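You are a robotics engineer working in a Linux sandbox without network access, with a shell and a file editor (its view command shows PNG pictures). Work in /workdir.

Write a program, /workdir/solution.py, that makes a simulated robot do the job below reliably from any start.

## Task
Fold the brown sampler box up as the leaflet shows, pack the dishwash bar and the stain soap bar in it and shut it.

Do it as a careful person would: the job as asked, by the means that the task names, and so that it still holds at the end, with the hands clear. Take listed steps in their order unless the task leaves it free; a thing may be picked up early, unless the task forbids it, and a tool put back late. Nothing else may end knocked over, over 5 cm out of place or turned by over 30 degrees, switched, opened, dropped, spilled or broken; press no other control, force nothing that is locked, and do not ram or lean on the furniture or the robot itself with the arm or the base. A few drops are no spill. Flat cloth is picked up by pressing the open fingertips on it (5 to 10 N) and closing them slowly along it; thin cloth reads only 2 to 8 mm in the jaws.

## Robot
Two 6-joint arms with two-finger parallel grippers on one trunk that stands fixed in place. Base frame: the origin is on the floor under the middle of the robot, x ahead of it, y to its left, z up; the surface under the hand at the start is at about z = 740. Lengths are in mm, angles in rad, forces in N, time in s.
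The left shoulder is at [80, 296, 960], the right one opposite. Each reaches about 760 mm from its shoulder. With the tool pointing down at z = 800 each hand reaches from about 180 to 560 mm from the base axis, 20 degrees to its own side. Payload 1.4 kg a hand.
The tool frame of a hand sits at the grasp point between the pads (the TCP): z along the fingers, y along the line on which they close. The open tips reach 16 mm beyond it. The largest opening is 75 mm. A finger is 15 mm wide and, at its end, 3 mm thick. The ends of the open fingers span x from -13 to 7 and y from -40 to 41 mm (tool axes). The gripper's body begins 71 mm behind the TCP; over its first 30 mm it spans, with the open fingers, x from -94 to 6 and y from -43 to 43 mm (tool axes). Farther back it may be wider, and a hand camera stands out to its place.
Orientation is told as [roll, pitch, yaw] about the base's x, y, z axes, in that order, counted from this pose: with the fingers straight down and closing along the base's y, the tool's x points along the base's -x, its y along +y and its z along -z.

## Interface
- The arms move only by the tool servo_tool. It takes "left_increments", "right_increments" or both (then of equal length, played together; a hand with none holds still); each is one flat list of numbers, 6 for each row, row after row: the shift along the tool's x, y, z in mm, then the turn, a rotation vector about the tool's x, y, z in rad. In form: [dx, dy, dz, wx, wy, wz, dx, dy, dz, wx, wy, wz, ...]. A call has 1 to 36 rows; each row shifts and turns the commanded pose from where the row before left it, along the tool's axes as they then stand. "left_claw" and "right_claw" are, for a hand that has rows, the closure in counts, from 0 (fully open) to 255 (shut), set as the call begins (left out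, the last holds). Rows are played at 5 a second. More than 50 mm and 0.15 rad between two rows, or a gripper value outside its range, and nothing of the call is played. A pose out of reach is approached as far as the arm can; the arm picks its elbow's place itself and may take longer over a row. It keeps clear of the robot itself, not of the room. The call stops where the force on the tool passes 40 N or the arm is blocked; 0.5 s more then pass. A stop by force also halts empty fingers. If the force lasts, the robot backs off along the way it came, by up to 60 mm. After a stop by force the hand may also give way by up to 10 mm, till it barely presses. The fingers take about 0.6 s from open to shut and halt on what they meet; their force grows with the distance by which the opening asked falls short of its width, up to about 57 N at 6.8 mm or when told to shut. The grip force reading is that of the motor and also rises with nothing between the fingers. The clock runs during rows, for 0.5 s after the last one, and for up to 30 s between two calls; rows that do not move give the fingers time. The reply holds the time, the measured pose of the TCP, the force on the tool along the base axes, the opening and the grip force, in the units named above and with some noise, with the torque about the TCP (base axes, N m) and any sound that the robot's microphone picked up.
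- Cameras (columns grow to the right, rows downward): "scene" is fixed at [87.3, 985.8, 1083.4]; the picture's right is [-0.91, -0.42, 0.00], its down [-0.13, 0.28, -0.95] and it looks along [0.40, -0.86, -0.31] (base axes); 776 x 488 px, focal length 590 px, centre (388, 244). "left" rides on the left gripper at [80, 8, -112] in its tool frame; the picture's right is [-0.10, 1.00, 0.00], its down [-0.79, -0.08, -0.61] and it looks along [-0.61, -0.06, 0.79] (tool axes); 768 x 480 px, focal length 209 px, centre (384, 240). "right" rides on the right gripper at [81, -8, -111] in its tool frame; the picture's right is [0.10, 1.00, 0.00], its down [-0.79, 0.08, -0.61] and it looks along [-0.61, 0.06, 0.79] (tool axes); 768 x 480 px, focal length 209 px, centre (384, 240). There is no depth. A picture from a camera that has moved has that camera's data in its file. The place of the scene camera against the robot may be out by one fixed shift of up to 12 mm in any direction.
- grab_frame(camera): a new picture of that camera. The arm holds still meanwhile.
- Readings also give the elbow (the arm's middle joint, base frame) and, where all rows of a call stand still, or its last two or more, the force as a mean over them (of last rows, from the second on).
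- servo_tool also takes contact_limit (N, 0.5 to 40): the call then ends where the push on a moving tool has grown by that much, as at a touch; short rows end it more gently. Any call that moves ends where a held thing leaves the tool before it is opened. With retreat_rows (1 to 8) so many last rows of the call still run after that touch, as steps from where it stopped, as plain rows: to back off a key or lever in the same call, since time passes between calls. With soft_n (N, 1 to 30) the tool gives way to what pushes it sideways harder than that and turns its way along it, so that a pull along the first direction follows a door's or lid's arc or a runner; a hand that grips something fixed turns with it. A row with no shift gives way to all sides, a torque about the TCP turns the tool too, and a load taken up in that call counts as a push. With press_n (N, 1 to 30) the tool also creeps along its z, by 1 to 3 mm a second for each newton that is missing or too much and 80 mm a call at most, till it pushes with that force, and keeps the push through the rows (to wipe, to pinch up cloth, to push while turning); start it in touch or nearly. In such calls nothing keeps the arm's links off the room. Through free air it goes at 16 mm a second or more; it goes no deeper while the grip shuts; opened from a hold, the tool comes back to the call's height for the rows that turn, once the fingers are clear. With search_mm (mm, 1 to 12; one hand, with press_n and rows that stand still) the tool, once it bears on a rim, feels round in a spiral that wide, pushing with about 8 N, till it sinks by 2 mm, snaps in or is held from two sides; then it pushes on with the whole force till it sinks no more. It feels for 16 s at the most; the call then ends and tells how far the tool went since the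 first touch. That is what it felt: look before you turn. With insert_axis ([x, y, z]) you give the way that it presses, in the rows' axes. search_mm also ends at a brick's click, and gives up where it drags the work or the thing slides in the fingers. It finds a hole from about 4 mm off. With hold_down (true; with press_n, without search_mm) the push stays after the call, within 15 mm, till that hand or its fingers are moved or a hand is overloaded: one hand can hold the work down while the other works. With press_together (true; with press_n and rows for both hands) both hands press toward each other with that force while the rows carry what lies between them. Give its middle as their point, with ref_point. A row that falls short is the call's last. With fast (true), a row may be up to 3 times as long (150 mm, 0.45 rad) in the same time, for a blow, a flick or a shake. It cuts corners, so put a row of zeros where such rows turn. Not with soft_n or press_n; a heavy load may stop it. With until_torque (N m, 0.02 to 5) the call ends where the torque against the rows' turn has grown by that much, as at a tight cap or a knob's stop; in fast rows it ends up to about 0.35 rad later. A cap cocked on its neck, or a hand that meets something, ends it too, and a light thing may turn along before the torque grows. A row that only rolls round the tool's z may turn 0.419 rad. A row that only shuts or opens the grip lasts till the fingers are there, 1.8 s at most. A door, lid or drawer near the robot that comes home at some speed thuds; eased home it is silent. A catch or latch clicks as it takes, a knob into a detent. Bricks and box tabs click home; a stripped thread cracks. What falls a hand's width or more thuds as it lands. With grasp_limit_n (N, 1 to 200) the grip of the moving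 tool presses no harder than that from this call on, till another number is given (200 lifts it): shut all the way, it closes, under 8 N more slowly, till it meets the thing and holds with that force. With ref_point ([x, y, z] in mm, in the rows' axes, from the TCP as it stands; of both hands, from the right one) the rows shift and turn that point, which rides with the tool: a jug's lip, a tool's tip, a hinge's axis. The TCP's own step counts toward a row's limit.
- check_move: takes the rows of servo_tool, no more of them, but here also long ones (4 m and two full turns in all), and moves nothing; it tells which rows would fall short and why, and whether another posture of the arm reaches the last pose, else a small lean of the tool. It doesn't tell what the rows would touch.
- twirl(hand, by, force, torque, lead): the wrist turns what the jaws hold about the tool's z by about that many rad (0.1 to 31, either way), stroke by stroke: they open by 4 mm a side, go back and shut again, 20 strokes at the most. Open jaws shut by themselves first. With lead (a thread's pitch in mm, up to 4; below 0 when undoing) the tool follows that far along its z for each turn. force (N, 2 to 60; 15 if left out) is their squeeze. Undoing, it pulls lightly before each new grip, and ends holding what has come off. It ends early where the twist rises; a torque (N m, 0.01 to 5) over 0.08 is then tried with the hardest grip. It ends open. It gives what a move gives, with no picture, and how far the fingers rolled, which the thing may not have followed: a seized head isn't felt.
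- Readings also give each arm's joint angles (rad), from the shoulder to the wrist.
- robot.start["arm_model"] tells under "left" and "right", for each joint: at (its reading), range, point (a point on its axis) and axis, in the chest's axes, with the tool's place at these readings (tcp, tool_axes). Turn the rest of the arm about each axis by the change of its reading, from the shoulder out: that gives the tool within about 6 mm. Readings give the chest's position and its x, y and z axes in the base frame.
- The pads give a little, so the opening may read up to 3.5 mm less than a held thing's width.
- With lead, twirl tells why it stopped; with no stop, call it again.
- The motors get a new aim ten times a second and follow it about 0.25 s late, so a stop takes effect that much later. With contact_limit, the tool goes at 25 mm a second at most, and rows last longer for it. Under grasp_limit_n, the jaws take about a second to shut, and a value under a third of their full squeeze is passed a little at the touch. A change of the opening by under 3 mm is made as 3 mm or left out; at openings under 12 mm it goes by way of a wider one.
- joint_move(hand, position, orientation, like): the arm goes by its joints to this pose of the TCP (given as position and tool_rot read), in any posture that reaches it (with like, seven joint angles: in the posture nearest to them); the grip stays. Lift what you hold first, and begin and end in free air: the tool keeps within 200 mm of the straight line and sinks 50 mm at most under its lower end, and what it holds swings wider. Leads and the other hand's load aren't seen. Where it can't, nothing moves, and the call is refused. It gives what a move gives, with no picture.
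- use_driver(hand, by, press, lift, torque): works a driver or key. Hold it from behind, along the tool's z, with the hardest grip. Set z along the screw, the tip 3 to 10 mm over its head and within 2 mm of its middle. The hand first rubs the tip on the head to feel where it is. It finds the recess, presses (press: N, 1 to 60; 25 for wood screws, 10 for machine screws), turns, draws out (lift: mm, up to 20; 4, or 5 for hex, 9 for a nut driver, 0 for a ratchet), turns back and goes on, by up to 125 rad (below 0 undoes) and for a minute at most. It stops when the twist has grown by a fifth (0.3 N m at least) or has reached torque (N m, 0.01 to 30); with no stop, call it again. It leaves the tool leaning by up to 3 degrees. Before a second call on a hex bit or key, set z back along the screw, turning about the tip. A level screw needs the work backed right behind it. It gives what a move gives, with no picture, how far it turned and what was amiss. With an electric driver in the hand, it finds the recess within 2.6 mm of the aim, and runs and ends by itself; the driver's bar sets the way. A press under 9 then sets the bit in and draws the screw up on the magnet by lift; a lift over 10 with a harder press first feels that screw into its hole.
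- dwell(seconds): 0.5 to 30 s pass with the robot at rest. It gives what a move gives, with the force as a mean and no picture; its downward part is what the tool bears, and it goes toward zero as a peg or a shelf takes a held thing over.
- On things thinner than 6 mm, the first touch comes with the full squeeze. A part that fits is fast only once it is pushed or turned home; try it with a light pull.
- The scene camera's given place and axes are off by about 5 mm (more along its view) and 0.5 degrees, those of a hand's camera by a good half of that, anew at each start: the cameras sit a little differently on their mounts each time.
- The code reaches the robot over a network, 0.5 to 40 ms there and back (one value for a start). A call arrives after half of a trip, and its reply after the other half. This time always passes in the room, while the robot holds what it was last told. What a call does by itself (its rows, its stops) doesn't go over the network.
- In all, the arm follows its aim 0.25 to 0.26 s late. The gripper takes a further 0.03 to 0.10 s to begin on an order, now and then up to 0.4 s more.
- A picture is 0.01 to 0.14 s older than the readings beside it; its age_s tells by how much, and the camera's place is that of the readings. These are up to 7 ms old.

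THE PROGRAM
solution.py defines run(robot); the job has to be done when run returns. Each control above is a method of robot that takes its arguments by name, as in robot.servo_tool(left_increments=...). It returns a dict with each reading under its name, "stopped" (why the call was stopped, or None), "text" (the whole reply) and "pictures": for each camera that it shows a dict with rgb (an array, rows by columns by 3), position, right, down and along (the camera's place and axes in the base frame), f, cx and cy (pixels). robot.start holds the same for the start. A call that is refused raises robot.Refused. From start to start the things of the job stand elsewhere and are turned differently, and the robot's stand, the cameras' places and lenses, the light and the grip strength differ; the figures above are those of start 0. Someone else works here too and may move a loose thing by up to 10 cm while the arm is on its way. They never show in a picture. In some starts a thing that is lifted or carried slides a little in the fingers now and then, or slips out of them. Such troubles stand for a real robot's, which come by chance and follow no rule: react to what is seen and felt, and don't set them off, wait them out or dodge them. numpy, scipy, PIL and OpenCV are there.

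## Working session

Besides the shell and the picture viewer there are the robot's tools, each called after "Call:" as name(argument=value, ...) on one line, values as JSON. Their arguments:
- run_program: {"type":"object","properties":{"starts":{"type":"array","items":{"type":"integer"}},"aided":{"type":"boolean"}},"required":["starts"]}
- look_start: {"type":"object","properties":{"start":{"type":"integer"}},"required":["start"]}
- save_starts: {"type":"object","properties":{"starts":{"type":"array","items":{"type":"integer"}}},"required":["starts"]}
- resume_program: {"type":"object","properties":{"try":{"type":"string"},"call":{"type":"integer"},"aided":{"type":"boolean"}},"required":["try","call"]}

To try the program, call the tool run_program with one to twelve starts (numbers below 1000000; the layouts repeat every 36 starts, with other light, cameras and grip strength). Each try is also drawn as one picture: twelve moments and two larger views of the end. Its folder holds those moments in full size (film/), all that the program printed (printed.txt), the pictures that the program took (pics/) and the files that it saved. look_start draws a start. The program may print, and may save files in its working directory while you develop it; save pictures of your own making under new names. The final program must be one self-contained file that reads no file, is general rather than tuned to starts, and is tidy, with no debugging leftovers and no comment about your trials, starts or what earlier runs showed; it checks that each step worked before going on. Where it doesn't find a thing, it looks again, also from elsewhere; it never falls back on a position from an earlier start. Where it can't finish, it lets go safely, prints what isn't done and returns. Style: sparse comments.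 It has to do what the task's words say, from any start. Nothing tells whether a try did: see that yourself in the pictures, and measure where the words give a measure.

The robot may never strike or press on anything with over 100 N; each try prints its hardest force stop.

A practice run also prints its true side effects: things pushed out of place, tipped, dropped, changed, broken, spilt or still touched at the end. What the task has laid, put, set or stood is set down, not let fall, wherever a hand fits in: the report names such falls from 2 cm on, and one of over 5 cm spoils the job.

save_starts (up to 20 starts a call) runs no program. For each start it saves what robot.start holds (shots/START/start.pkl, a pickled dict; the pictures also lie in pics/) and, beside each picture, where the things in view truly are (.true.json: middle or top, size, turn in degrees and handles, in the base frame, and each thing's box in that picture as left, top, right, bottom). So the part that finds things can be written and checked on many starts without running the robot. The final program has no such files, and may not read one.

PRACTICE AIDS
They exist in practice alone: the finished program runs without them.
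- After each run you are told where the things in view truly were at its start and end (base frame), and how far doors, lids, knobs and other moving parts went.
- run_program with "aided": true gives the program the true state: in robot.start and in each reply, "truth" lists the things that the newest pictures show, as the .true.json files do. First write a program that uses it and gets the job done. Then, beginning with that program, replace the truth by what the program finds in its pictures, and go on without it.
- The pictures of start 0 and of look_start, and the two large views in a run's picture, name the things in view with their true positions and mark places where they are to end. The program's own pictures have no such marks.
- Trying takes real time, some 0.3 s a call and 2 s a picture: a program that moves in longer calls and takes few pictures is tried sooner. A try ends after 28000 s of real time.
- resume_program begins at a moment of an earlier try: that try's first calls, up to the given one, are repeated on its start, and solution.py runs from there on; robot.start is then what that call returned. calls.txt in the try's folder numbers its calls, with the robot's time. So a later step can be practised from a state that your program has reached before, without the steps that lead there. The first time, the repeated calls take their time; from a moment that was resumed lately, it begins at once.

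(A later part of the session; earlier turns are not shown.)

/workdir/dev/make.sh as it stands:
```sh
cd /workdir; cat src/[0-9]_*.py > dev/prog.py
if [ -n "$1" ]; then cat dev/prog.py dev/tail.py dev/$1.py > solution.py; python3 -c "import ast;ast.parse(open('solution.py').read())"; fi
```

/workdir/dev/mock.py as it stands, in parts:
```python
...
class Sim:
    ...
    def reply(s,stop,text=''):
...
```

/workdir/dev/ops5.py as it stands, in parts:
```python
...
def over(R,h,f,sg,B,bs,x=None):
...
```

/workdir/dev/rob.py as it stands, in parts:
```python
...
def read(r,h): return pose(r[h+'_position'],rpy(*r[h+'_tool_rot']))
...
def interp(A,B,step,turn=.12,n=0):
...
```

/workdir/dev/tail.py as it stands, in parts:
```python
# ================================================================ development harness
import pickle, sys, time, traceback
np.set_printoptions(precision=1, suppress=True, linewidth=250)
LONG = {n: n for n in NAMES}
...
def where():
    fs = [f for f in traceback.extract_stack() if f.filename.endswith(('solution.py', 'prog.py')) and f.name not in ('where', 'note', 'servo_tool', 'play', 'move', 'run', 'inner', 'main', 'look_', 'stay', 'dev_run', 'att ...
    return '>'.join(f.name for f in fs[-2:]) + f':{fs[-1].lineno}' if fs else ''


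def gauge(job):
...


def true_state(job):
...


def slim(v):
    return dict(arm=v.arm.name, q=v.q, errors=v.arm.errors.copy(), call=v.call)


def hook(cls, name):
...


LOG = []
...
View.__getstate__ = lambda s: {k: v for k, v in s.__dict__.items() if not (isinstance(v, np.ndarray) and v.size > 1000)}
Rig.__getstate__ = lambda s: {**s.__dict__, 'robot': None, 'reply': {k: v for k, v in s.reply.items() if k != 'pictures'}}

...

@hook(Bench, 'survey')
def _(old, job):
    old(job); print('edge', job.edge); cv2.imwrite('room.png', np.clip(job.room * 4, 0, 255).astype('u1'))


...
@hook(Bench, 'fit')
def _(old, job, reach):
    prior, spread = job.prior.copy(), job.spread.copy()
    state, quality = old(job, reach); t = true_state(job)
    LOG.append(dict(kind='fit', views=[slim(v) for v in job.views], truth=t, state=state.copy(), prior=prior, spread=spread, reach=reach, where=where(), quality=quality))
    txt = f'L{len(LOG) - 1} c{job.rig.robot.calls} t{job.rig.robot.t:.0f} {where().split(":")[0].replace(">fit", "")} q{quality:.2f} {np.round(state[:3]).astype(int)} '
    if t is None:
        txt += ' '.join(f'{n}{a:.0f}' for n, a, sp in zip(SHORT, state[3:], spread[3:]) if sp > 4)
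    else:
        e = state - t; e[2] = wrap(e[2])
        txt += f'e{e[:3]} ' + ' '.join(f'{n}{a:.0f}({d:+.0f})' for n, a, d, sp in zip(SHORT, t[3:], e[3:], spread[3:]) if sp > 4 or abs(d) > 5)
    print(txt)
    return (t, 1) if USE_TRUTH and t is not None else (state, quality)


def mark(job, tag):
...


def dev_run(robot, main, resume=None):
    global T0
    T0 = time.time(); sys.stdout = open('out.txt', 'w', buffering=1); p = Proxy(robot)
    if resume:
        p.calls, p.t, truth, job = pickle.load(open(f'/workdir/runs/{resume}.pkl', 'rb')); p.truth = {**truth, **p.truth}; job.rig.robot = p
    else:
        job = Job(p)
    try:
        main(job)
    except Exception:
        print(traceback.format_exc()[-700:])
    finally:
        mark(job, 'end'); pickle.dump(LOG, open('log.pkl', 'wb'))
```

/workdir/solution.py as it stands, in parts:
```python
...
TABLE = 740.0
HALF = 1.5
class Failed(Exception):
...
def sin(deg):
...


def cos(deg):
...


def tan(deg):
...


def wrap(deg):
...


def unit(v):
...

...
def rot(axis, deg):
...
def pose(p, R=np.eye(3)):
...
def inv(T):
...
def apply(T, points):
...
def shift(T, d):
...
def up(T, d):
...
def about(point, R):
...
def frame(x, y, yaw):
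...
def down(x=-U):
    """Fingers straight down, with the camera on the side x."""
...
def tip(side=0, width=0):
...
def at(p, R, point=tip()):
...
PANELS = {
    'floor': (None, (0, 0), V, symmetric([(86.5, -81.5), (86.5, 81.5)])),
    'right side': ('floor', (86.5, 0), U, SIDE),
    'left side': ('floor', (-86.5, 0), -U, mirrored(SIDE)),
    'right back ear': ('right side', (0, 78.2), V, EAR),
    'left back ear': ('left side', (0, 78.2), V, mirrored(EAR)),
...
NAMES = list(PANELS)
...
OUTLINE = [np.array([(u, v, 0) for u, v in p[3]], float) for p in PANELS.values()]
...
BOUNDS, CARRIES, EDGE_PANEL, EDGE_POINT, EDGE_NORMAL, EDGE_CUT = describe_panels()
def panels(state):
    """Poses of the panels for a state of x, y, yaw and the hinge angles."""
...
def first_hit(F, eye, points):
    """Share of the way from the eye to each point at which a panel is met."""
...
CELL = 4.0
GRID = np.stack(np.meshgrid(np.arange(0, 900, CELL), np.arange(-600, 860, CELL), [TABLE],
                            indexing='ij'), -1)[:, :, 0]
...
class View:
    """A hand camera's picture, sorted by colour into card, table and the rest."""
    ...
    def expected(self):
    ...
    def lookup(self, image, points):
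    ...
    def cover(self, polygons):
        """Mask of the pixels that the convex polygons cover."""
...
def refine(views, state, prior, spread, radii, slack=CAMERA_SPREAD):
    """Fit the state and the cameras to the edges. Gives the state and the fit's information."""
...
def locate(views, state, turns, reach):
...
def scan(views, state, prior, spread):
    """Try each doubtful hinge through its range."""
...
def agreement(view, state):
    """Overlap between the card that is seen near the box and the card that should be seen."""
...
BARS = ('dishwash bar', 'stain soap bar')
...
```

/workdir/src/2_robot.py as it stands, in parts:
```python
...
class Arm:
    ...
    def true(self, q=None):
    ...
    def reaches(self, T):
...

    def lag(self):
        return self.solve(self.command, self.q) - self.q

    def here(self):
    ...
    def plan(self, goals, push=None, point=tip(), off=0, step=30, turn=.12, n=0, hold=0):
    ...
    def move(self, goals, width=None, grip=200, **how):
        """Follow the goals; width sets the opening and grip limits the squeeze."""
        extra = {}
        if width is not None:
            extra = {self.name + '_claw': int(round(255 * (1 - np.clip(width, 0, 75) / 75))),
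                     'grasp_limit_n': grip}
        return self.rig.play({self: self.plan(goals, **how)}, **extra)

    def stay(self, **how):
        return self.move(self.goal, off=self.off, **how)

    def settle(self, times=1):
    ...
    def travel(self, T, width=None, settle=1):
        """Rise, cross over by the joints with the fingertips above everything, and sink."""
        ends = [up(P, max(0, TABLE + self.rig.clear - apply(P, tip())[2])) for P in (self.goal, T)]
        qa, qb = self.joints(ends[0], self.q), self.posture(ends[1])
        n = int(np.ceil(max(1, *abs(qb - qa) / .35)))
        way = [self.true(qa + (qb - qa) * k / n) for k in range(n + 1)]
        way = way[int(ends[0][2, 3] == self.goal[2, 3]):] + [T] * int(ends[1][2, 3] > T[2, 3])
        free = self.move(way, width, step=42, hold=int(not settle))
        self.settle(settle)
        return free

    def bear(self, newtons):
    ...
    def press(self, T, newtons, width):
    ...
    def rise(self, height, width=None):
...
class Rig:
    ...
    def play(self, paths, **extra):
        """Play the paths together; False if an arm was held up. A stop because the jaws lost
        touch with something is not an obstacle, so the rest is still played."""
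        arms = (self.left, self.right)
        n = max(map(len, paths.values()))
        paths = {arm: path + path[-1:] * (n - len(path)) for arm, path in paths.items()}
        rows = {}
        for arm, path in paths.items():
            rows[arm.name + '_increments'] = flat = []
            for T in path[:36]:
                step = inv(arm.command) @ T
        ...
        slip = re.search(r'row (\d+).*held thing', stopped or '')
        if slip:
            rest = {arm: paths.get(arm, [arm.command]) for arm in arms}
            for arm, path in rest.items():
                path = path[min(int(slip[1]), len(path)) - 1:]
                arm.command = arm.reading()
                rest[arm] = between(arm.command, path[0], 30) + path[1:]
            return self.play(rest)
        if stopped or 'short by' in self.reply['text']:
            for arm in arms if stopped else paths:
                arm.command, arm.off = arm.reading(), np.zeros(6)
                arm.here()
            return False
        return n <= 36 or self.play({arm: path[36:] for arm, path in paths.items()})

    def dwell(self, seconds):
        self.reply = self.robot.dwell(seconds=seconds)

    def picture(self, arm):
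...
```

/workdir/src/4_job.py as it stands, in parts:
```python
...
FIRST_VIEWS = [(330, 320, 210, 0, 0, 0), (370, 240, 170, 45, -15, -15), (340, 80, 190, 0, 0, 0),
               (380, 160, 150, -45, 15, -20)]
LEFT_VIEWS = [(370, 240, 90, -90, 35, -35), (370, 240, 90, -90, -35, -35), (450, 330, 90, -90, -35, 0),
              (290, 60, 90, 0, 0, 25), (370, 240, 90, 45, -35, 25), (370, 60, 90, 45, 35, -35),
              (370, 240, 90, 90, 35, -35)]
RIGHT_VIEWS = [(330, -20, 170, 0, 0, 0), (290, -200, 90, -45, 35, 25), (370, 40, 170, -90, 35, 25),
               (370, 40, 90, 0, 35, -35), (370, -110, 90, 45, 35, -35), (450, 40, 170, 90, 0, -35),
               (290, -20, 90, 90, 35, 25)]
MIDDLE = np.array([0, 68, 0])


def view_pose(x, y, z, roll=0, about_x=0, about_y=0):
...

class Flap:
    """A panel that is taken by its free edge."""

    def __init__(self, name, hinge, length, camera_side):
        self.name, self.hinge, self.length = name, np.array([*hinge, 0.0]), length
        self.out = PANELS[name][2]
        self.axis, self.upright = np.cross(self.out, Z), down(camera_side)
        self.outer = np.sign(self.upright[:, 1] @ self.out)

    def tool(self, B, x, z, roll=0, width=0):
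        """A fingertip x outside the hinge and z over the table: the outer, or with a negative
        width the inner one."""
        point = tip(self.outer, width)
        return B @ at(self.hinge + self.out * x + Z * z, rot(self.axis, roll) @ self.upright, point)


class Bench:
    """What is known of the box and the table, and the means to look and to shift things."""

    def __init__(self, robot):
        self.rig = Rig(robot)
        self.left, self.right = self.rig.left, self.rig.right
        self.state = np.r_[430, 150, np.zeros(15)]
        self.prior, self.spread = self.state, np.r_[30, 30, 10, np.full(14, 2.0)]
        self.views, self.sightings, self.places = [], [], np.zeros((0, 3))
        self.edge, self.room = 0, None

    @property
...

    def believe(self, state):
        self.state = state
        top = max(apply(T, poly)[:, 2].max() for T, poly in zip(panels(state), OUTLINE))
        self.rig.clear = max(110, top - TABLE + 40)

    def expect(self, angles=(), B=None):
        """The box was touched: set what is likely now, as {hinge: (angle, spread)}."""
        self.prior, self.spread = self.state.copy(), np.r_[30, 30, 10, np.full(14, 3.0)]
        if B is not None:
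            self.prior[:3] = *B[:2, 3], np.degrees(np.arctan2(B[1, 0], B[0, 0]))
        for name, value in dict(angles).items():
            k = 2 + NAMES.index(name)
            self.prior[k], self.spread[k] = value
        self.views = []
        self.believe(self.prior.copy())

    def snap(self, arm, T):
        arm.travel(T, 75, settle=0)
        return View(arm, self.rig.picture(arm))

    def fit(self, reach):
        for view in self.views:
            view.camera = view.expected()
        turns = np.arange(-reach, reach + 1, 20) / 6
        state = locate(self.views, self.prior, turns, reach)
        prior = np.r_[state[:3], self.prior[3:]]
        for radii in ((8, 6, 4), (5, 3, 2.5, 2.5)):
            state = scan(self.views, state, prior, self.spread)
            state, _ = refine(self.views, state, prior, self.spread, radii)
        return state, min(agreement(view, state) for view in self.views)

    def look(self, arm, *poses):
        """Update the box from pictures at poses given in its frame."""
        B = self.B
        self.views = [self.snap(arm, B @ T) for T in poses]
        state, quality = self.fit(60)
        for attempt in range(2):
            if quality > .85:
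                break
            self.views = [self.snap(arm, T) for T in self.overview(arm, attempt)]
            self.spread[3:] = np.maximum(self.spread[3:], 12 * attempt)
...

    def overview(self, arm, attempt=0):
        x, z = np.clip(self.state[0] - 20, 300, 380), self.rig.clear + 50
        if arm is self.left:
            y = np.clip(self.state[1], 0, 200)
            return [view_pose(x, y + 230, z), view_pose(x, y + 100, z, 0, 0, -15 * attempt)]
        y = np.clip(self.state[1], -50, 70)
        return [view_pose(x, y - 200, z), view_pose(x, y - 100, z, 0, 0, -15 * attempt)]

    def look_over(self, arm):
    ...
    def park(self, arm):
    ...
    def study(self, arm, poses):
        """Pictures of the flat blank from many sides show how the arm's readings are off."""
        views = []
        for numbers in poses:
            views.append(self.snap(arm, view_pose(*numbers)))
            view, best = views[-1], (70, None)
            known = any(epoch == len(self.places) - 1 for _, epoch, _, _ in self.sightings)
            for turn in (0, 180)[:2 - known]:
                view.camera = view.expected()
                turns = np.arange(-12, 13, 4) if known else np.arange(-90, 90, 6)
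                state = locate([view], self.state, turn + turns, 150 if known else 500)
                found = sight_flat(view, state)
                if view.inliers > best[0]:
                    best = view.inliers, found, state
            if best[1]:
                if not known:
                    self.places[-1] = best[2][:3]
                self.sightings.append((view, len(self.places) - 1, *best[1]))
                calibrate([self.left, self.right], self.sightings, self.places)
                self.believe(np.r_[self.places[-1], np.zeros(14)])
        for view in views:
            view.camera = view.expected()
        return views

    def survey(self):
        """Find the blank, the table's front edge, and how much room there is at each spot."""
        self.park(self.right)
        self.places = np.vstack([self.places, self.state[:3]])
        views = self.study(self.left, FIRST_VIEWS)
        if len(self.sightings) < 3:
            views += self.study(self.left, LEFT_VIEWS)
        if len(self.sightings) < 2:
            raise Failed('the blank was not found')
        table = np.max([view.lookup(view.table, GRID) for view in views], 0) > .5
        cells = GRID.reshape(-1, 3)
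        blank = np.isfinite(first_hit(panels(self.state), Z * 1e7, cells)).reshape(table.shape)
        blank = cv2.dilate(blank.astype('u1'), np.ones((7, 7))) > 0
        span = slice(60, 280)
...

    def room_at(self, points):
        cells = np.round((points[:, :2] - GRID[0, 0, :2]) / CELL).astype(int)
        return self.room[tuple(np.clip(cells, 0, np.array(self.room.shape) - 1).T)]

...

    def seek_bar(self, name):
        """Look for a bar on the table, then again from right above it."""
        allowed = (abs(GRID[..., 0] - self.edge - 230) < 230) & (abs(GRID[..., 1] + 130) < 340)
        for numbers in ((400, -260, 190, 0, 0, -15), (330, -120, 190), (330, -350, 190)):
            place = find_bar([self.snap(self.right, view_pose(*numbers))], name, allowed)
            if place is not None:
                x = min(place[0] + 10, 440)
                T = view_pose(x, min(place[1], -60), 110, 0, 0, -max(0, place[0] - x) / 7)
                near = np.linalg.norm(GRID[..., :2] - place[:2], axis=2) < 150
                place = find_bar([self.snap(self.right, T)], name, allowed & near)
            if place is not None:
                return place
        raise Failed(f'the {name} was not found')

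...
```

```bash
cd /workdir && python3 - <<'E'
import re
p='src/2_robot.py'; s=open(p).read()
s=s.replace('''    def lag(self):''','''    def easy(self, T):
        """A quick test of reach for an upright tool."""
        d = T[:2, 3] - self.points[0, :2]
        wrist = wrap(np.degrees(np.arctan2(-T[1, 0], -T[0, 0]) - np.arctan2(d[1], d[0])))
        return T[0, 3] > 235 and np.linalg.norm(d) < 462 and abs(wrist) < 110

    def lag(self):''')
s=s.replace("        return self.rig.play({self: self.plan(goals, **how)}, **extra)","        self.rig.play({self: self.plan(goals, **how)}, **extra)")
s=s.replace("        return self.move(self.goal, off=self.off, **how)","        self.move(self.goal, off=self.off, **how)")
s=s.replace('''        free = self.move(way, width, step=42, hold=int(not settle))
        self.settle(settle)
        return free
''','''        self.move(way, width, step=42, hold=int(not settle))
        self.settle(settle)
''')
s=s.replace('''        """Play the paths together; False if an arm was held up. A stop because the jaws lost
        touch with something is not an obstacle, so the rest is still played."""''','''        """Play the paths together. A stop because the jaws lost touch with something is not an
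        obstacle, so the rest is still played."""''')
s=s.replace('''                arm.here()
            return False
        return n <= 36 or self.play({arm: path[36:] for arm, path in paths.items()})
''','''                arm.here()
        if stopped:
            raise Failed('an arm was held up')
        if n > 36:
            self.play({arm: path[36:] for arm, path in paths.items()})
''')
s=s.replace('''        if stopped or 'short by' in self.reply['text']:
            for arm in arms if stopped else paths:''','''        if stopped or 'short by' in self.reply['text']:
            n = 0
            for arm in arms if stopped else paths:''')
open(p,'w').write(s)

p='src/4_job.py'; s=open(p).read()
a=s.index('class Flap:'); b=s.index('class Bench:')
s=s[:a]+'''def eye_pose(u, v, z, camera_side=-U, tilt=0):
    return at([u, v, z], rot(U, tilt) @ down(camera_side))


class Flap:
    """A panel that is taken by its free edge, at this point of its hinge."""

    def __init__(self, name, hinge, length, camera_side, lean=8):
        self.name, self.hinge, self.length, self.lean = name, np.array([*hinge, 0.0]), length, lean
        self.out = PANELS[name][2]
        self.axis, self.upright = np.cross(self.out, Z), down(camera_side)
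        self.outer = np.sign(self.upright[:, 1] @ self.out)

    def tool(self, B, x, z, roll=0, width=0):
        """A fingertip x outside the hinge and z over the table: the outer, or with a negative
        width the inner one."""
        point = tip(self.outer, width)
        return B @ at(self.hinge + self.out * x + Z * z, rot(self.axis, roll) @ self.upright, point)

    def held(self, B, radius, angle):
        return self.tool(B, radius * cos(angle), HALF + radius * sin(angle), angle - 90)


'''+s[b:]
s=s.replace('''        self.state = np.r_[430, 150, np.zeros(15)]
        self.prior, self.spread = self.state, np.r_[30, 30, 10, np.full(14, 2.0)]
        self.views, self.sightings, self.places = [], [], np.zeros((0, 3))
        self.edge, self.room = 0, None
''','''        self.state = np.r_[430, 150, np.zeros(15)]
        self.prior, self.spread = self.state.copy(), STEADY.copy()
        self.sightings, self.places = [], np.zeros((0, 3))
        self.first_views, self.edge, self.room = [], 0, None
''')
s=s.replace("MIDDLE = np.array([0, 68, 0])\n","MIDDLE = np.array([0, 68, 0])\nSTEADY = np.r_[30, 30, 10, np.full(14, 3.0)]\n")
a=s.index('    def believe(self'); b=s.index('    def overview(')
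s=s[:a]+'''    def believe(self, state):
        self.state, self.prior[:3] = state, state[:3]
        top = max(apply(T, poly)[:, 2].max() for T, poly in zip(panels(state), OUTLINE))
        self.rig.clear = max(110, top - TABLE + 40)

    def expect(self, angles=(), B=None):
        """The box was touched: set what is likely now, as {hinge: (angle, spread)}."""
        state = self.state.copy()
        if B is not None:
            state[:3] = *B[:2, 3], np.degrees(np.arctan2(B[1, 0], B[0, 0]))
        for name, (angle, spread) in dict(angles).items():
            k = 2 + NAMES.index(name)
            state[k], self.prior[k], self.spread[k] = angle, angle, spread
        self.believe(state)

    def snap(self, arm, T):
        for _ in range(12):
            if not arm.reaches(T):
                T = shift(T, 15 * unit((arm.points[0] - T[:3, 3]) * [1, 1, 0]))
        arm.travel(T, 75, settle=0)
        return View(arm, self.rig.picture(arm))

    def fit(self, views, reach):
        turns = np.arange(-reach, reach + 1, 20) / 6
        state = locate(views, self.prior, turns, reach)
        prior = np.r_[state[:3], self.prior[3:]]
        for radii in ((8, 6, 4), (5, 3, 2.5, 2.5)):
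            state = scan(views, state, prior, self.spread)
            state, _ = refine(views, state, prior, self.spread, radii)
        return state, min(agreement(view, state) for view in views)

    def look(self, arm, *poses):
        """Update the box from pictures at poses given in its frame."""
        B = self.B
        state, quality = self.fit([self.snap(arm, B @ T) for T in poses], 60)
        for attempt in range(2):
            if quality > .85:
                break
            self.spread[3:] = np.maximum(self.spread[3:], 12 * attempt)
            state, quality = self.fit([self.snap(arm, T) for T in self.overview(arm, attempt)], 240)
        if quality < .75:
            raise Failed('the box could not be made out')
        self.prior, self.spread = np.where(self.spread > 4, state, self.prior), STEADY.copy()
        self.believe(state)

'''+s[b:]
s=s.replace('''        for view in views:
            view.camera = view.expected()
        return views

    def survey(self):
        """Find the blank, the table's front edge, and how much room there is at each spot."""
        self.park(self.right)
        self.places = np.vstack([self.places, self.state[:3]])
        views = self.study(self.left, FIRST_VIEWS)
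        if len(self.sightings) < 3:
            views += self.study(self.left, LEFT_VIEWS)
        if len(self.sightings) < 2:
            raise Failed('the blank was not found')
        table = np.max([view.lookup(view.table, GRID) for view in views], 0) > .5
        cells = GRID.reshape(-1, 3)
        blank = np.isfinite(first_hit(panels(self.state), Z * 1e7, cells)).reshape(table.shape)
''','''        return views

    def chart(self):
        """Find the table's front edge, and how much room there is at each spot."""
        for view in self.first_views:
            view.camera = view.expected()
        table = np.max([view.lookup(view.table, GRID) for view in self.first_views], 0) > .5
        F = panels(np.r_[self.places[0], np.zeros(14)])
        blank = np.isfinite(first_hit(F, Z * 1e7, GRID.reshape(-1, 3))).reshape(table.shape)
''')
a=s.index('    def room_at('); b=s.index('    def seek_bar(')
s=s[:a]+'''    def crowding(self, B):
        """Grows as the blank at this place comes near other things or the table's edge."""
        points = apply(B, EDGE_POINT[EDGE_CUT][::2])
        cells = np.round((points[:, :2] - GRID[0, 0, :2]) / CELL).astype(int)
        room = self.room[tuple(np.clip(cells, 0, np.array(self.room.shape) - 1).T)]
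        return np.mean(np.maximum(0, 28 - room) ** 2) + max(0, self.edge + 45 - apply(B, MIDDLE)[0]) ** 2

    def site(self, flap):
        """Where the box, turned as it is, best lies for the left hand to take this side."""
        R = self.B[:3, :3]
        finger = R @ (flap.hinge + flap.out * (flap.length + 7))
        x = 365 if finger[0] > 0 else max(215, self.edge + 20) - finger[0]
        spots = [np.array([x, y - (R @ MIDDLE)[1]]) for y in range(200, 340, 20)]
        return min(spots, key=lambda p: self.crowding(frame(*p, self.state[2])) + p[1] / 20)

    def purchase(self, way):
        """Where the fingertips best press on the box, and how much of the way they can go."""
        spots = [(u, v) for u in (-35, 0, 35) for v in (-25, 25)]
        if abs(self.state[3:]).max() < 12:
            spots += [(u, v) for u in (-35, 0, 35) for v in (-130, -80, 68, 140, 230)]
            spots += [(-100, 0), (100, 0)]
        options = []
        for u, v in spots:
            T = at(apply(self.B, [u, v, 3]), down())
            fine = [self.left.easy(P) and P[0, 3] > self.edge + 20
                    for P in (shift(T, way * k / 10) for k in range(11))]
            options.append(((fine + [False]).index(False) - 1, -np.hypot(u, v - MIDDLE[1]), T))
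        steps, _, T = max(options, key=lambda option: option[:2])
        return T, steps / 10

    def bring(self, flap):
        """Drag the box to its site under the fingertips, which hardly turns it."""
        for _ in range(5):
            way = np.r_[self.site(flap) - self.state[:2], 0]
            if -25 < way[0] < 8 and abs(way[1]) < 30:
                return
            T, share = self.purchase(way)
            if share <= 0:
                break
            way = way * share + 6 * unit(way)
            self.left.press(T, 10, 60)
            self.left.move(shift(T, way), push=-10 * Z, step=14)
            self.left.move(self.left.goal, off=self.left.lag(), n=2)
            self.left.rise(60)
            self.expect(B=shift(self.B, way))
            self.look_over(self.left)
        raise Failed('the box could not be brought within reach')

    def route(self, target, grip):
        """Box frames that lead to the target and keep the blank off other things, as far as the
        left hand can follow with this grip; and the share of the way that they cover."""
        a, b = (np.r_[apply(frame(*p), MIDDLE)[:2], p[2]] for p in (self.state[:3], target))
        short, options = wrap(b[2] - a[2]), []
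        for turn in [short] + [short - 360 * np.sign(short)] * int(abs(short) > 130):
            whole = np.r_[b[:2] - a[:2], turn]
            shares = np.linspace(0, 1, int(np.linalg.norm(whole * [1, 1, 4]) / 25) + 3)
            for bulge in [np.r_[x, y, 0] for x in range(-120, 41, 20) for y in (-50, 0, 50, 100)]:
                way = [frame(*(a + whole * k + bulge * sin(180 * k))) @ pose(-MIDDLE) for k in shares]
                n = ([self.left.easy(B @ grip) for B in way[1:]] + [False]).index(False)
                cost = np.mean([self.crowding(B) for B in way]) + np.linalg.norm(bulge) / 40
                options.append((cost + abs(turn) * (1 - shares[n]) + 20 * (shares[n] < 1),
                                way[:n + 1], shares[n]))
        return min(options, key=lambda option: option[0])

    def touch(self, arm, point):
        """Press on the card to learn the fingertips' true height."""
        arm.press(at(point + 3 * Z, down()), 12, 40)
        arm.sag += TABLE + 2.5 - apply(arm.true(), tip())[2]
        arm.rise(40)

    def near_side(self):
        return SIDES[-1 if abs(wrap(self.state[2])) < 90 else 1]

    def prepare(self):
        self.park(self.right)
        self.sightings, self.places = [], self.state[None, :3].copy()
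        self.first_views = self.study(self.left, FIRST_VIEWS)
        if len(self.sightings) < 3:
            self.first_views += self.study(self.left, LEFT_VIEWS)
        if len(self.sightings) < 2:
            raise Failed('the blank was not found')
        self.chart()
        self.bring(self.near_side())
        self.places = np.vstack([self.places, self.state[:3]])
        self.study(self.left, LEFT_VIEWS)
        self.touch(self.left, self.B[:3, 3] - 40 * U)
        self.park(self.left)
        self.study(self.right, RIGHT_VIEWS)
        if sum(view.arm is self.right for view, *_ in self.sightings) < 3:
            raise Failed('the right hand could not see the blank')
        self.chart()

'''+s[b:]
s=s.replace('''class Bench:''','''SIDES = {-1: Flap('left side', (-86.5, 10), 58.5, V), 1: Flap('right side', (86.5, 10), 58.5, V)}
WINGS = {-1: Flap('left wing', (-82, 232), 51.3, V), 1: Flap('right wing', (82, 232), 51.3, V)}
INNER = Flap('inner wall', (-35, -146.4), 57, -U, lean=15)
LID_FLAP = Flap('lid flap', (-38, 292.6), 50, -U, lean=15)


class Bench:''')
open(p,'w').write(s)
E
cat > src/5_fold.py <<'E'


# ---------------------------------------------------------------- folding

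WALL_GRIP = at([0, -78.2, 35], down())


def ear_name(su, sv):
    return f"{'right' if su > 0 else 'left'} {'back' if sv > 0 else 'front'} ear"


def front_point(u, wall, top, inner, s):
    """The point that lies s along the inner wall."""
    angles, lengths = np.cumsum([wall, top, inner]), np.array([58.2, 6.7, s])
    return np.array([u, -81.5 - lengths @ cos(angles), HALF + lengths @ sin(angles)])


def behind_lid(back, lid, s):
    """The shut fingers against the lid's outside, s from its hinge."""
    angles, lengths = np.array([back, back + lid, back + lid - 90]), np.array([58, s, 4])
    tilt = np.interp(back + lid, [40, 90, 150], [43, 31, 20])
    return eye_pose(0, 81.5 + lengths @ cos(angles), HALF + lengths @ sin(angles), tilt=-tilt)


class Job(Bench):

    # ---- flaps in general

    def inspect(self, arm, flap):
        box = np.eye(4)
        self.look(arm, flap.tool(box, -120, self.rig.clear), flap.tool(box, 25, self.rig.clear - 20))

    def free_edge(self, flap):
        """Where the flap's edge is, outside its flat hinge and over the table, and its slope."""
        T = inv(self.B) @ panels(self.state)[NAMES.index(flap.name)]
        edge, way = apply(T, flap.hinge + flap.out * flap.length), T[:3, :3] @ flap.out
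        return (edge - flap.hinge) @ flap.out, edge[2], np.degrees(np.arctan2(way[2], way @ flap.out))

    def pinch(self, arm, flap):
        """One fingertip holds the card down by the crease while the other picks at its edge."""
        B, inner, angle = self.B, -flap.outer, self.angle(flap.name)
        out, axis = B[:3, :3] @ flap.out, B[:3, :3] @ flap.axis
        above = flap.tool(B, flap.length * cos(angle) - 69, 0, -2.3, -75)
        arm.travel(up(above, 11 + flap.length * sin(angle)), 75, settle=2)
        arm.move(up(above, 1), step=6)
        arm.here()
        arm.move(arm.goal, push=-19 * Z, point=tip(inner, 30), n=2)
        arm.stay(width=0, grip=13, hold=4)
        arm.here()
        start, finger = arm.goal, tip(inner, arm.width)
        pivot = apply(start, tip(inner, arm.width + 6))

        def rolled(deg):
            return about(pivot, rot(axis, deg)) @ start

        arm.move(rolled(8), push=-19 * Z - 2 * out, point=finger, n=2)
        arm.move([rolled(deg) for deg in (14, 20, 26, 32)], push=-19 * Z - 4 * out, point=finger, turn=.14)
        arm.move(up(rolled(20), 4), push=-Z)
        arm.move(up(rolled(16), 10), 75, n=2)
        arm.move(up(above, 50))

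    def scoop(self, arm, flap):
        """Get the outer finger under the raised edge and shut the jaws while rising."""
        B, lean = self.B, flap.lean
        x, z, slope = self.free_edge(flap)
        low = max(2.5, z - 30)
        width = min(75, (z - low) / (tan(lean) + tan(slope)) / cos(lean) + 24)
        under = x - (z - low) * tan(lean) - 2
        radius = max(20, flap.length - (z - low) / cos(lean) - 4)
        arm.travel(flap.tool(B, x + 7, low + 6, -lean, width), width, settle=2)
        arm.move([flap.tool(B, along, low, -lean, width) for along in (x + 5, under)], n=2)
        arm.settle()
        arm.move(flap.tool(B, under, low, -lean, width / 2), 0, n=2, hold=2)
        arm.move(flap.held(B, radius, 90 - lean), n=5, hold=1)

    def clamp(self, arm, flap):
        x, z, slope = self.free_edge(flap)
        T = flap.tool(self.B, x - 20 * cos(slope), z - 20 * sin(slope), np.clip(slope - 90, -12, 12))
        arm.travel(T, 40)
        arm.stay(width=0, hold=2)
        arm.move(flap.held(self.B, flap.length - 20, np.clip(slope, 78, 102)), n=3)

    def take(self, arm, flap):
        """Get the flap between the jaws, nearly upright."""
        for _ in range(9):
            slope = self.free_edge(flap)[2]
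            if self.angle(flap.name) < 15:
                self.pinch(arm, flap)
                self.expect({flap.name: (self.angle(flap.name) + 10, 12)})
            else:
                (self.scoop if slope < 60 else self.clamp)(arm, flap)
                if 1 < arm.width < 4.5:
                    return
                arm.rise(60, 50)
                self.expect({flap.name: (slope + 10, 20)})
            self.inspect(arm, flap)
        raise Failed(f'the {flap.name} could not be taken hold of')

    def check_hold(self, arm, most=4.5):
        if not 1 < arm.width < most:
            raise Failed('the box is not in the jaws')

    def feel_hinge(self, arm, flap):
        """Stand the held flap upright; it then tells where its hinge is. Gives the grip's radius."""
        reach = apply(inv(self.B) @ arm.goal, tip()) - flap.hinge - HALF * Z
        arm.move(flap.held(self.B, np.hypot(reach @ flap.out, reach[2]), 90))
        arm.settle()
        arm.here()
        reach = apply(inv(self.B) @ arm.goal, tip()) - flap.hinge - HALF * Z
        self.expect({flap.name: (60, 20)}, self.B @ pose(reach * [1, 1, 0]))
        return reach[2]

    def bend(self, arm, flap, radius, angle, seconds=0):
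        """Bend the held flap to the angle, keep it there, and come back upright."""
        arc = [flap.held(self.B, radius, a) for a in np.linspace(90, angle, int(abs(angle - 90) / 7) + 2)]
        arm.move(arc[1:])
        arm.settle()
        self.rig.dwell(seconds)
        arm.move(arc[-2::-1])
        self.check_hold(arm)

    def carry(self, arm, *way):
        """Take the box along by what the arm holds, just clear of the table."""
        grip = inv(self.B) @ arm.goal
        arm.move([up(B @ grip, 3) for B in (self.B, *way)] + [way[-1] @ grip], step=20)
        self.expect(B=way[-1])

    # ---- leaflet step 2

    def fold_sides(self):
        self.park(self.right)
        first = self.near_side()
        second = SIDES[-first.out[0]]
        self.fold_side(first, (max(367, min(self.edge + 172, 370)), 125, 0))
        self.fold_side(second, (360, 80, 0))

    def fold_side(self, flap, then):
        """Crease a side till it stands by itself, turning the box to face the hands on the way."""
        arm, far = self.left, 147
        work = (350, 120, 25) if flap is SIDES[-1] else (365, 125, 0)
        reverse = Flap(flap.name, flap.hinge[:2], flap.length, -V)
        for _ in range(7):
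            self.inspect(arm, flap if arm.easy(flap.tool(self.B, 25, 0)) else reverse)
            rest = self.angle(flap.name)
            if 83 < rest < 90 and abs(wrap(self.state[2])) < 30:
                return
            if rest < 60 or not arm.easy(flap.held(self.B, 40, 90)):
                self.bring(flap)
            costs = [self.route(work, grip.held(np.eye(4), 40, 90))[0]
                     + 999 * (not arm.easy(grip.tool(self.B, 45, 0))) for grip in (flap, reverse)]
            grip = flap if costs[0] < costs[1] + 15 else reverse
            self.take(arm, grip)
            radius = self.feel_hinge(arm, grip)
            _, way, share = self.route(work, inv(self.B) @ arm.goal)
            self.carry(arm, *way)
            if grip is flap and share == 1:
                if rest > 88:
                    self.bend(arm, flap, radius, 73 - .7 * (rest - 87), 3)
                else:
                    far = min(155, far + 1.5 * (87 - rest) * (rest > 70))
                    self.bend(arm, flap, radius, far, 10)
                self.expect({flap.name: (86, 8)})
                self.carry(arm, frame(*then))
            self.expect({ear_name(flap.out[0], sv): (-8, 6) for sv in (-1, 1)})
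            arm.rise(55, 40)
        raise Failed(f'the {flap.name} does not stand')

    # ---- leaflet step 3

    def fold_ears(self):
        """One hand holds the side while the other folds its ear; then they change over."""
        for su, x in ((1, 360), (-1, max(375, self.edge + 100))):
            if min(self.angle(ear_name(su, sv)) for sv in (-1, 1)) > 80:
                continue
            self.park(self.left)
            self.look(self.right, eye_pose(0, -170, 120, -V), eye_pose(su * 60, -130, 100, -V))
            if su > 0 and self.angle('inner wall') < 8:
                self.touch(self.right, apply(self.B, [0, -150, 0]))
            self.hold_side(self.right, su, -1)
            self.carry(self.right, frame(x, 70, 0))
            self.right.settle()
            self.right.bear(6)
            self.fold_ear(self.left, su, 1)
            self.hold_side(self.left, su, 1)
            self.left.bear(6)
            self.leave_side(self.right, su)
            self.fold_ear(self.right, su, -1)
            self.leave_side(self.left, su)

    def hold_side(self, arm, su, sv):
        lean = 45 * cos(self.angle(SIDES[su].name))
        arm.travel(self.B @ eye_pose(su * (86.5 + lean), sv * 38, 38, sv * V, -40 * sv), 34)
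        arm.stay(width=0, hold=2)
        self.check_hold(arm)
        self.expect({SIDES[su].name: (90, 3)}, self.B @ pose(U * su * lean))

    def leave_side(self, arm, su):
        arm.here()
        T, inward = arm.goal, -su * self.B[:3, 0]
        arm.move([shift(T, inward * 13), shift(T, inward * 19)], 30, n=2)
        arm.move([shift(T, inward * 8), shift(T, inward * 8 + 65 * Z)])
        self.expect({SIDES[su].name: (88, 3)})

    def fold_ear(self, arm, su, sv):
        name, width = ear_name(su, sv), 56
        R = rot(U, -38 * sv) @ down(sv * V)
        outer, hinge = np.sign(R[0, 1] * su), np.array([su * 87.5, sv * 78.2, 0])
        corners = np.array([(x, y, -back) for back, xs, thick in ((0, (7, -8), 3), (30, (7, -32), 11.5))
                            for x in xs for y in (0, thick)])

        def beside(finger, angle, z, clearance=-1, radius=47):
            """This finger against the ear's outer face."""
            along, face = (sv * V * cos(a) - su * U * sin(a) for a in (angle, angle - 90))
            shape = corners * [1, finger, 1] @ R.T
            depth = shape @ face
            touch = np.average(shape, 0, np.exp((depth.min() - depth) / 3))
            point = hinge + along * (radius - touch @ along) + face * (HALF + clearance - depth.min())
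            return self.B @ at(point + Z * z, R, tip(finger, width))

        def sweep(finger, start, end):
            arm.move([beside(finger, a, z) for a, z in np.linspace((start, 14), (end, 30), 7)], n=1)

        for _ in range(5):
            self.look(arm, eye_pose(su * 10, sv * 170, 120, sv * V), eye_pose(su * 60, sv * 135, 100, sv * V))
            angle = self.angle(name)
            if angle > 80:
                return
            if angle < 38:
                arm.travel(beside(outer, angle, 14, 12, 30), width)
                sweep(outer, angle + 15, 103)
                arm.move([beside(outer, 75, 30), beside(outer, 50, 30, 6), beside(outer, 50, 80, 6)], n=2)
                self.expect({name: (50, 15)})
            else:
                arm.travel(beside(-outer, angle, 14, 10), width)
                sweep(-outer, angle + 10, 140)
                arm.move(self.B @ at(hinge + [-su * 2.5, -sv * 36, 30], R), 0, n=2, hold=3)
                back = [(140, 30, 0), (115, 30, 0), (90, 30, 8), (90, 80, 8)]
                arm.move([beside(-outer, *numbers) for numbers in back], width, n=2)
                self.expect({name: (88, 15)})
        raise Failed(f'the {name} does not stay in')

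    # ---- leaflet steps 4 and 5

    def front_angles(self):
        return [self.angle(name) for name in ('front wall', 'wall top', 'inner wall')]

    def look_at_front(self):
        z = self.rig.clear
        self.look(self.right, eye_pose(-20, -240, z), eye_pose(-70, -135, z))

    def fold_front(self):
        self.park(self.left)
        for _ in range(5):
            self.look_at_front()
            wall, top, inner = self.front_angles()
            if wall > 85 and top + inner > 168:
                return
            if wall < 18:
                self.take(self.right, INNER)
                self.expect({'inner wall': (70, 10)})
                self.carry(self.right, frame(max(370, self.edge + 70), 50, 0))
                self.right.settle()
            self.look(self.left, eye_pose(-20, 200, self.rig.clear), eye_pose(-35, 70, self.rig.clear))
            self.left.press(self.B @ eye_pose(-35, 25, 3, tilt=-20), 14, 0)
            if wall < 18:
                self.raise_front()
                self.look_at_front()
            if self.angle('front wall') >= 18:
                self.roll_front()
            self.left.here()
            self.left.move([shift(self.left.goal, d) for d in ([0, 0, 0], [0, 15, 75], [0, 120, 110])])
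        raise Failed('the front wall does not lock')

    def raise_front(self):
        arm, B = self.right, self.B
        self.check_hold(arm)
        grip = apply(inv(B) @ arm.true(), tip())
        radius = np.linalg.norm((grip - INNER.hinge - HALF * Z)[1:])

        def holding(wall, inner):
            return B @ eye_pose(*front_point(grip[0], wall, 0, inner, radius), tilt=90 - wall - inner)

        arm.move([holding(*angles) for angles in np.linspace((8, 70), (80, 15), 8)], hold=3)
        arm.move([holding(*angles) for angles in ((68, 22), (56, 30), (44, 36))])
        arm.rise(50, 30)
        self.expect({'front wall': (36, 12), 'inner wall': (36, 12)})

    def roll_front(self):
        """The far finger rolls the inner wall over while the near one backs the front wall; then
        the gripper's body presses on the top till the tabs go home."""
        arm, B, u = self.right, self.B, -52
        wall, top, inner = self.front_angles()

        def rolling(wall, top, inner, tilt=42, width=54, clearance=0):
            face = -np.array([0, sin(wall + top + inner), cos(wall + top + inner)])
            point = front_point(u, wall, top, inner, 38) + face * (HALF + clearance)
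            return B @ at(point, rot(U, tilt) @ down(), tip(1, width + 2))

        def astride(v, z, pitch, tilt=0):
            return B @ at([u, v, z], rot(U, tilt) @ rot(V, pitch) @ down(), tip() - 8 * U)

        arm.travel(rolling(wall, top, inner, clearance=18), 54)
        arm.move([rolling(a, top, b) for a, b in np.linspace((wall, inner), (91, inner + 12), 6)])
        arm.move([rolling(91, top, b) for b in np.linspace(inner + 12, 90 - max(0, top - 5), 5)[1:]])
        arm.settle()
        for top, inner, tilt in ((5, 108, 34), (12, 122, 24), (25, 130, 14)):
            width = (front_point(u, 90, top, inner, 38)[1] - HALF * cos(top + inner) + 83) / cos(tilt) - 1
            arm.move(rolling(90.5, top, inner, tilt, width), width, n=3, off=arm.off)
        arm.move(astride(-74, 13, 8, 3), 20, n=4)
        arm.settle()
        arm.move(astride(-78.5, 12, 8), 0, n=3, hold=2)
        arm.move(astride(-78.5, 12, 13), 0, grip=8, push=-5 * Z, n=3)
        clicks = self.rig.clicks
        for pitch in (16, 19, 22, 25):
            if self.rig.clicks < clicks + 2:
                arm.move(astride(-78.5, 12, pitch), push=-10 * Z, n=2)
        arm.stay(width=14, n=2)
        arm.rise(70, 30)
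        if self.rig.clicks > clicks:
            self.expect({'front wall': (90, 5), 'wall top': (82, 5), 'inner wall': (97, 5)})
        else:
            self.expect({'front wall': (75, 15), 'wall top': (55, 15), 'inner wall': (85, 15)})
        self.expect({ear_name(su, -1): (90, 3) for su in (-1, 1)})

    # ---- leaflet steps 6 and 7

    def fold_lid(self):
        """The right hand holds the box by its front wall while the left one works on the lid."""
        self.park(self.left)
        self.look_at_front()
        self.right.travel(self.B @ WALL_GRIP, 36)
        self.right.stay(width=0, grip=30, hold=4)
        self.check_hold(self.right, 13)
        if max(self.angle(flap.name) for flap in WINGS.values()) < 10:
            self.raise_back()
        need = self.edge + 152
        self.fold_wing(WINGS[1], (345, 40, 4))
        self.fold_wing(WINGS[-1], (max(380, need - 70), 35, np.interp(need, [390, 470], [-4, -18])))
        self.fold_lid_flap()
        self.raise_back()
        self.right.rise(60, 36)

    def place_box(self, x, y, yaw):
        self.carry(self.right, frame(x, y, yaw))
        self.right.move(self.right.goal, push=-5 * Z, n=1)
        self.check_hold(self.right, 13)

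    def raise_back(self):
        """Tip the box so that a finger gets under the lid, and push the back wall upright."""
        self.place_box(360, 35, 0)
        arm, B, grip = self.left, self.B, self.right.goal
        end = 153 + max(0, 50 * cos(self.angle('lid flap')))
        arm.travel(B @ behind_lid(5, 0, end + 20), 0, settle=0)
        self.right.move(B @ about(np.array([0, -83, -2]), rot(U, 20)) @ inv(B) @ grip)
        arm.move([B @ behind_lid(back, 0, end - 28) for back in (10, 22)])
        self.right.move(grip, push=-5 * Z)
        arm.move([B @ behind_lid(back, 0, end - 28) for back in np.linspace(28, 95, 9)], hold=3)
        arm.move([B @ behind_lid(back, 0, end - 28) for back in np.linspace(85, 12, 7)])
        arm.move([B @ behind_lid(12, 0, end + 25), up(B @ behind_lid(12, 0, end + 25), 70)])
        self.expect({'back wall': (28, 12)})
        self.look(arm, eye_pose(-40, 290, self.rig.clear), eye_pose(-40, 150, self.rig.clear))
        if self.angle('back wall') < 10:
            raise Failed('the back wall was not creased')

    def lay_lid(self):
        """Press the lid back on the table, which backs the work on its flaps."""
        if self.angle('back wall') > 6:
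            hinge, spot = np.array([0, 81.5, HALF]), np.array([0, 215, 4.0])
            arc = [self.B @ eye_pose(*apply(about(hinge, rot(U, back)), spot), V)
                   for back in np.linspace(self.angle('back wall') + 10, 0, 6)]
            self.left.travel(arc[0], 30, settle=0)
            self.left.move(arc[1:], hold=10)
            self.left.move(arc[-2::-1])
            self.expect({'back wall': (3, 6)})

    def fold_wing(self, flap, place):
        arm = self.left
        self.lay_lid()
        for _ in range(5):
            if 91 < self.angle(flap.name) < 100:
                return
            self.place_box(*place)
            self.expect({'back wall': (self.angle('back wall'), 5)})
            self.inspect(arm, flap)
            rest = self.angle(flap.name)
            self.take(arm, flap)
            radius = self.feel_hinge(arm, flap)
            if rest > 99:
                self.bend(arm, flap, radius, 81 - .7 * (rest - 95), 3)
                arm.rise(55, 40)
            else:
                arm.move([flap.held(self.B, radius, a) for a in np.linspace(97, 130, 6)])
                self.flatten(arm, flap, 171 if rest < 75 else 178)
            self.expect({flap.name: (95, 10), 'back wall': (2, 5)})
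            self.inspect(arm, flap)
        raise Failed(f'the {flap.name} does not stand')

    def flatten(self, arm, flap, last):
        """The inner finger stands on the lid while the outer one rolls the wing down on it."""
        B = self.B
        push = -8 * Z - 3 * B[:3, :3] @ flap.out

        def spanning(angle, lift=0):
            x, z = 63 + 38 * cos(angle) + HALF * sin(angle), 38 * sin(angle) - HALF * cos(angle) - HALF
            width = np.hypot(x, z)
            return flap.tool(B, -63, 3 + lift, np.degrees(np.arctan2(z, x)), -width), width

        arm.move(*spanning(130, 4), n=3)
        arm.settle()
        for angle, finger, rows in ((145, -1, 2), (158, -1, 2), (last, 1, 4)):
            T, width = spanning(angle)
            arm.move(T, width, push=push, point=tip(finger * flap.outer, width), n=rows)
        self.rig.dwell(6)
        for angle in (145, 110, 80):
            T, width = spanning(angle)
            arm.move(T, width, push=-3 * Z, point=tip(-flap.outer, width), n=2)
        arm.move(up(arm.goal, 50))

    def fold_lid_flap(self):
        arm, flap = self.left, LID_FLAP
        self.lay_lid()
        for far in (136, 142, 146, 146):
            if self.angle(flap.name) > 72:
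                return
            self.place_box(375, 35, 0)
            self.inspect(arm, flap)
            self.take(arm, flap)
            self.bend(arm, flap, self.feel_hinge(arm, flap), far, 8)
            arm.rise(55, 40)
            self.expect({flap.name: (80, 10), 'back wall': (2, 5)})
            self.inspect(arm, flap)
        raise Failed('the lid flap does not stand')

    # ---- packing and leaflet step 8

    def pack(self):
        self.park(self.left)
        for name, u in zip(BARS, (34, -34)):
            self.pack_bar(name, u)

    def pack_bar(self, name, u):
        arm = self.right
        self.look(arm, eye_pose(0, -170, self.rig.clear, -V), eye_pose(0, -60, self.rig.clear, -V))
        for _ in range(4):
            x, y, yaw = self.seek_bar(name)
            along = np.array([cos(yaw), sin(yaw), 0])
            along *= np.sign(along[:2] @ ([x, y] - arm.points[0, :2]))
            T = at([x, y, TABLE + 3], rot(np.cross(along, Z), 12) @ down(-along))
            arm.travel(up(T, 22), 75)
            arm.move(T, off=arm.off)
            arm.stay(width=0, grip=25, hold=4)
            if 46 < arm.width < 57:
                G = self.B @ eye_pose(u, 0, 7, -V, 12)
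                arm.travel(up(G, 12))
                if arm.width > 46:
                    arm.move(up(G, -2), step=6)
                    arm.move(arm.goal, 59, n=3)
                    arm.move(up(G, 100))
                    return
            arm.rise(100, 75)
        raise Failed(f'the {name} could not be packed')

    def shut(self):
        """The right hand backs the box, then tucks the flap in while the left one brings the lid down."""
        left, right = self.left, self.right
        for _ in range(4):
            self.look_at_front()
            back, lid, B = self.angle('back wall'), self.angle('lid'), self.B
            if back + lid > 175:
                return

            def stop(v, z):
                return B @ at([0, v, z], rot(U, 35) @ down(), tip(1, 6))

            right.travel(stop(-95, 40), 0)
            right.move(stop(-85, 40), off=right.off)
            left.travel(B @ behind_lid(max(3, back - 15), lid, 200), 0, settle=0)
            way = [(max(4, back - 12), lid, 145)] + list(np.linspace((max(12, back), lid, 130), (91, lid, 130), 9))
            way += list(np.linspace((91, lid, 130), (91, 60, 115), 7)[1:])
            left.move([B @ behind_lid(*numbers) for numbers in way])
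            right.move([stop(-115, 45), stop(-115, 90), stop(-105, 90)])
            right.settle()
            left.move(B @ behind_lid(91, 66, 110))
            left.settle()
            right.move(stop(-62, 88), off=right.off, step=10)
            right.settle()
            self.rig.play({left: left.plan(B @ behind_lid(91, 75, 110), n=4, off=left.off),
                           right: right.plan(stop(-66, 74), n=4, off=right.off)})
            right.move([stop(-100, 80), stop(-130, 140)])
            for lid in (82, 86, 90):
                left.move(B @ behind_lid(90, lid, 110), push=-6 * Z, hold=1)
            left.rise(90)
            self.expect({'back wall': (89, 6), 'lid': (88, 20), 'lid flap': (88, 3)})
            self.park(left)
            self.rig.dwell(4)
        raise Failed('the lid does not stay shut')

    def let_go(self):
        for arm in (self.left, self.right):
            arm.rise(100, min(75, arm.width + 25))
        for arm in (self.left, self.right):
            self.park(arm)
E
python3 - <<'E'
p='/workdir/dev/tail.py'; s=open(p).read()
s=s.replace("import pickle, sys, time, traceback\n","import pickle, sys, time, traceback, types\n")
s=s.replace("    T0 = time.time(); sys.stdout","    mod = types.ModuleType(__name__); mod.__dict__.update(globals()); sys.modules[__name__] = mod\n    T0 = time.time(); sys.stdout")
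s=s.replace('''@hook(Bench, 'survey')
def _(old, job):
    old(job); print('edge', job.edge); cv2.imwrite('room.png', np.clip(job.room * 4, 0, 255).astype('u1'))
''','''@hook(Bench, 'chart')
def _(old, job):
    old(job); print('edge', job.edge, 'true', apply(inv(gauge(job)), [job.edge, 150, 740])[0].round()); cv2.imwrite('room.png', np.clip(job.room * 4, 0, 255).astype('u1'))
''')
s=s.replace('''def _(old, job, reach):
    prior, spread = job.prior.copy(), job.spread.copy()
    state, quality = old(job, reach); t = true_state(job)
    LOG.append(dict(kind='fit', views=[slim(v) for v in job.views],''','''def _(old, job, views, reach):
    prior, spread = job.prior.copy(), job.spread.copy()
    state, quality = old(job, views, reach); t = true_state(job)
    LOG.append(dict(kind='fit', views=[slim(v) for v in views],''')
s=s.replace('''{where().split(":")[0].replace(">fit", "")}''','''{where().split(":")[0].split(">")[-1]}''')
s=s.replace("'look', 'snap')]","'look', 'snap', '_', 'inspect', 'look_over', 'look_at_front', 'settle', 'travel', 'step_')]")
s=s.replace("Rig.__getstate__","Bench.__getstate__ = lambda s: {**s.__dict__, 'first_views': []}\nRig.__getstate__")
s=s.replace("    return dict(arm=v.arm.name, q=v.q,","    return dict(arm=v.arm.name, camera=v.expected(), q=v.q,")
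s+='''

def step_(job, tag, f, *a):
    f(*a); mark(job, tag)


def chain_(job, first='prepare', last='shut'):
    names = 'prepare tidy_bars fold_sides fold_ears fold_front fold_lid pack shut'.split()
    for n in names[names.index(first):names.index(last) + 1]:
        step_(job, n, getattr(job, n))
'''
open(p,'w').write(s)
E
cat > dev/m1.py <<'E'


USE_TRUTH = True
def run(robot): dev_run(robot, chain_)
E
sh dev/make.sh m1; python3 -m pyflakes solution.py 2>/dev/null | head
```

```text
(no output)
```

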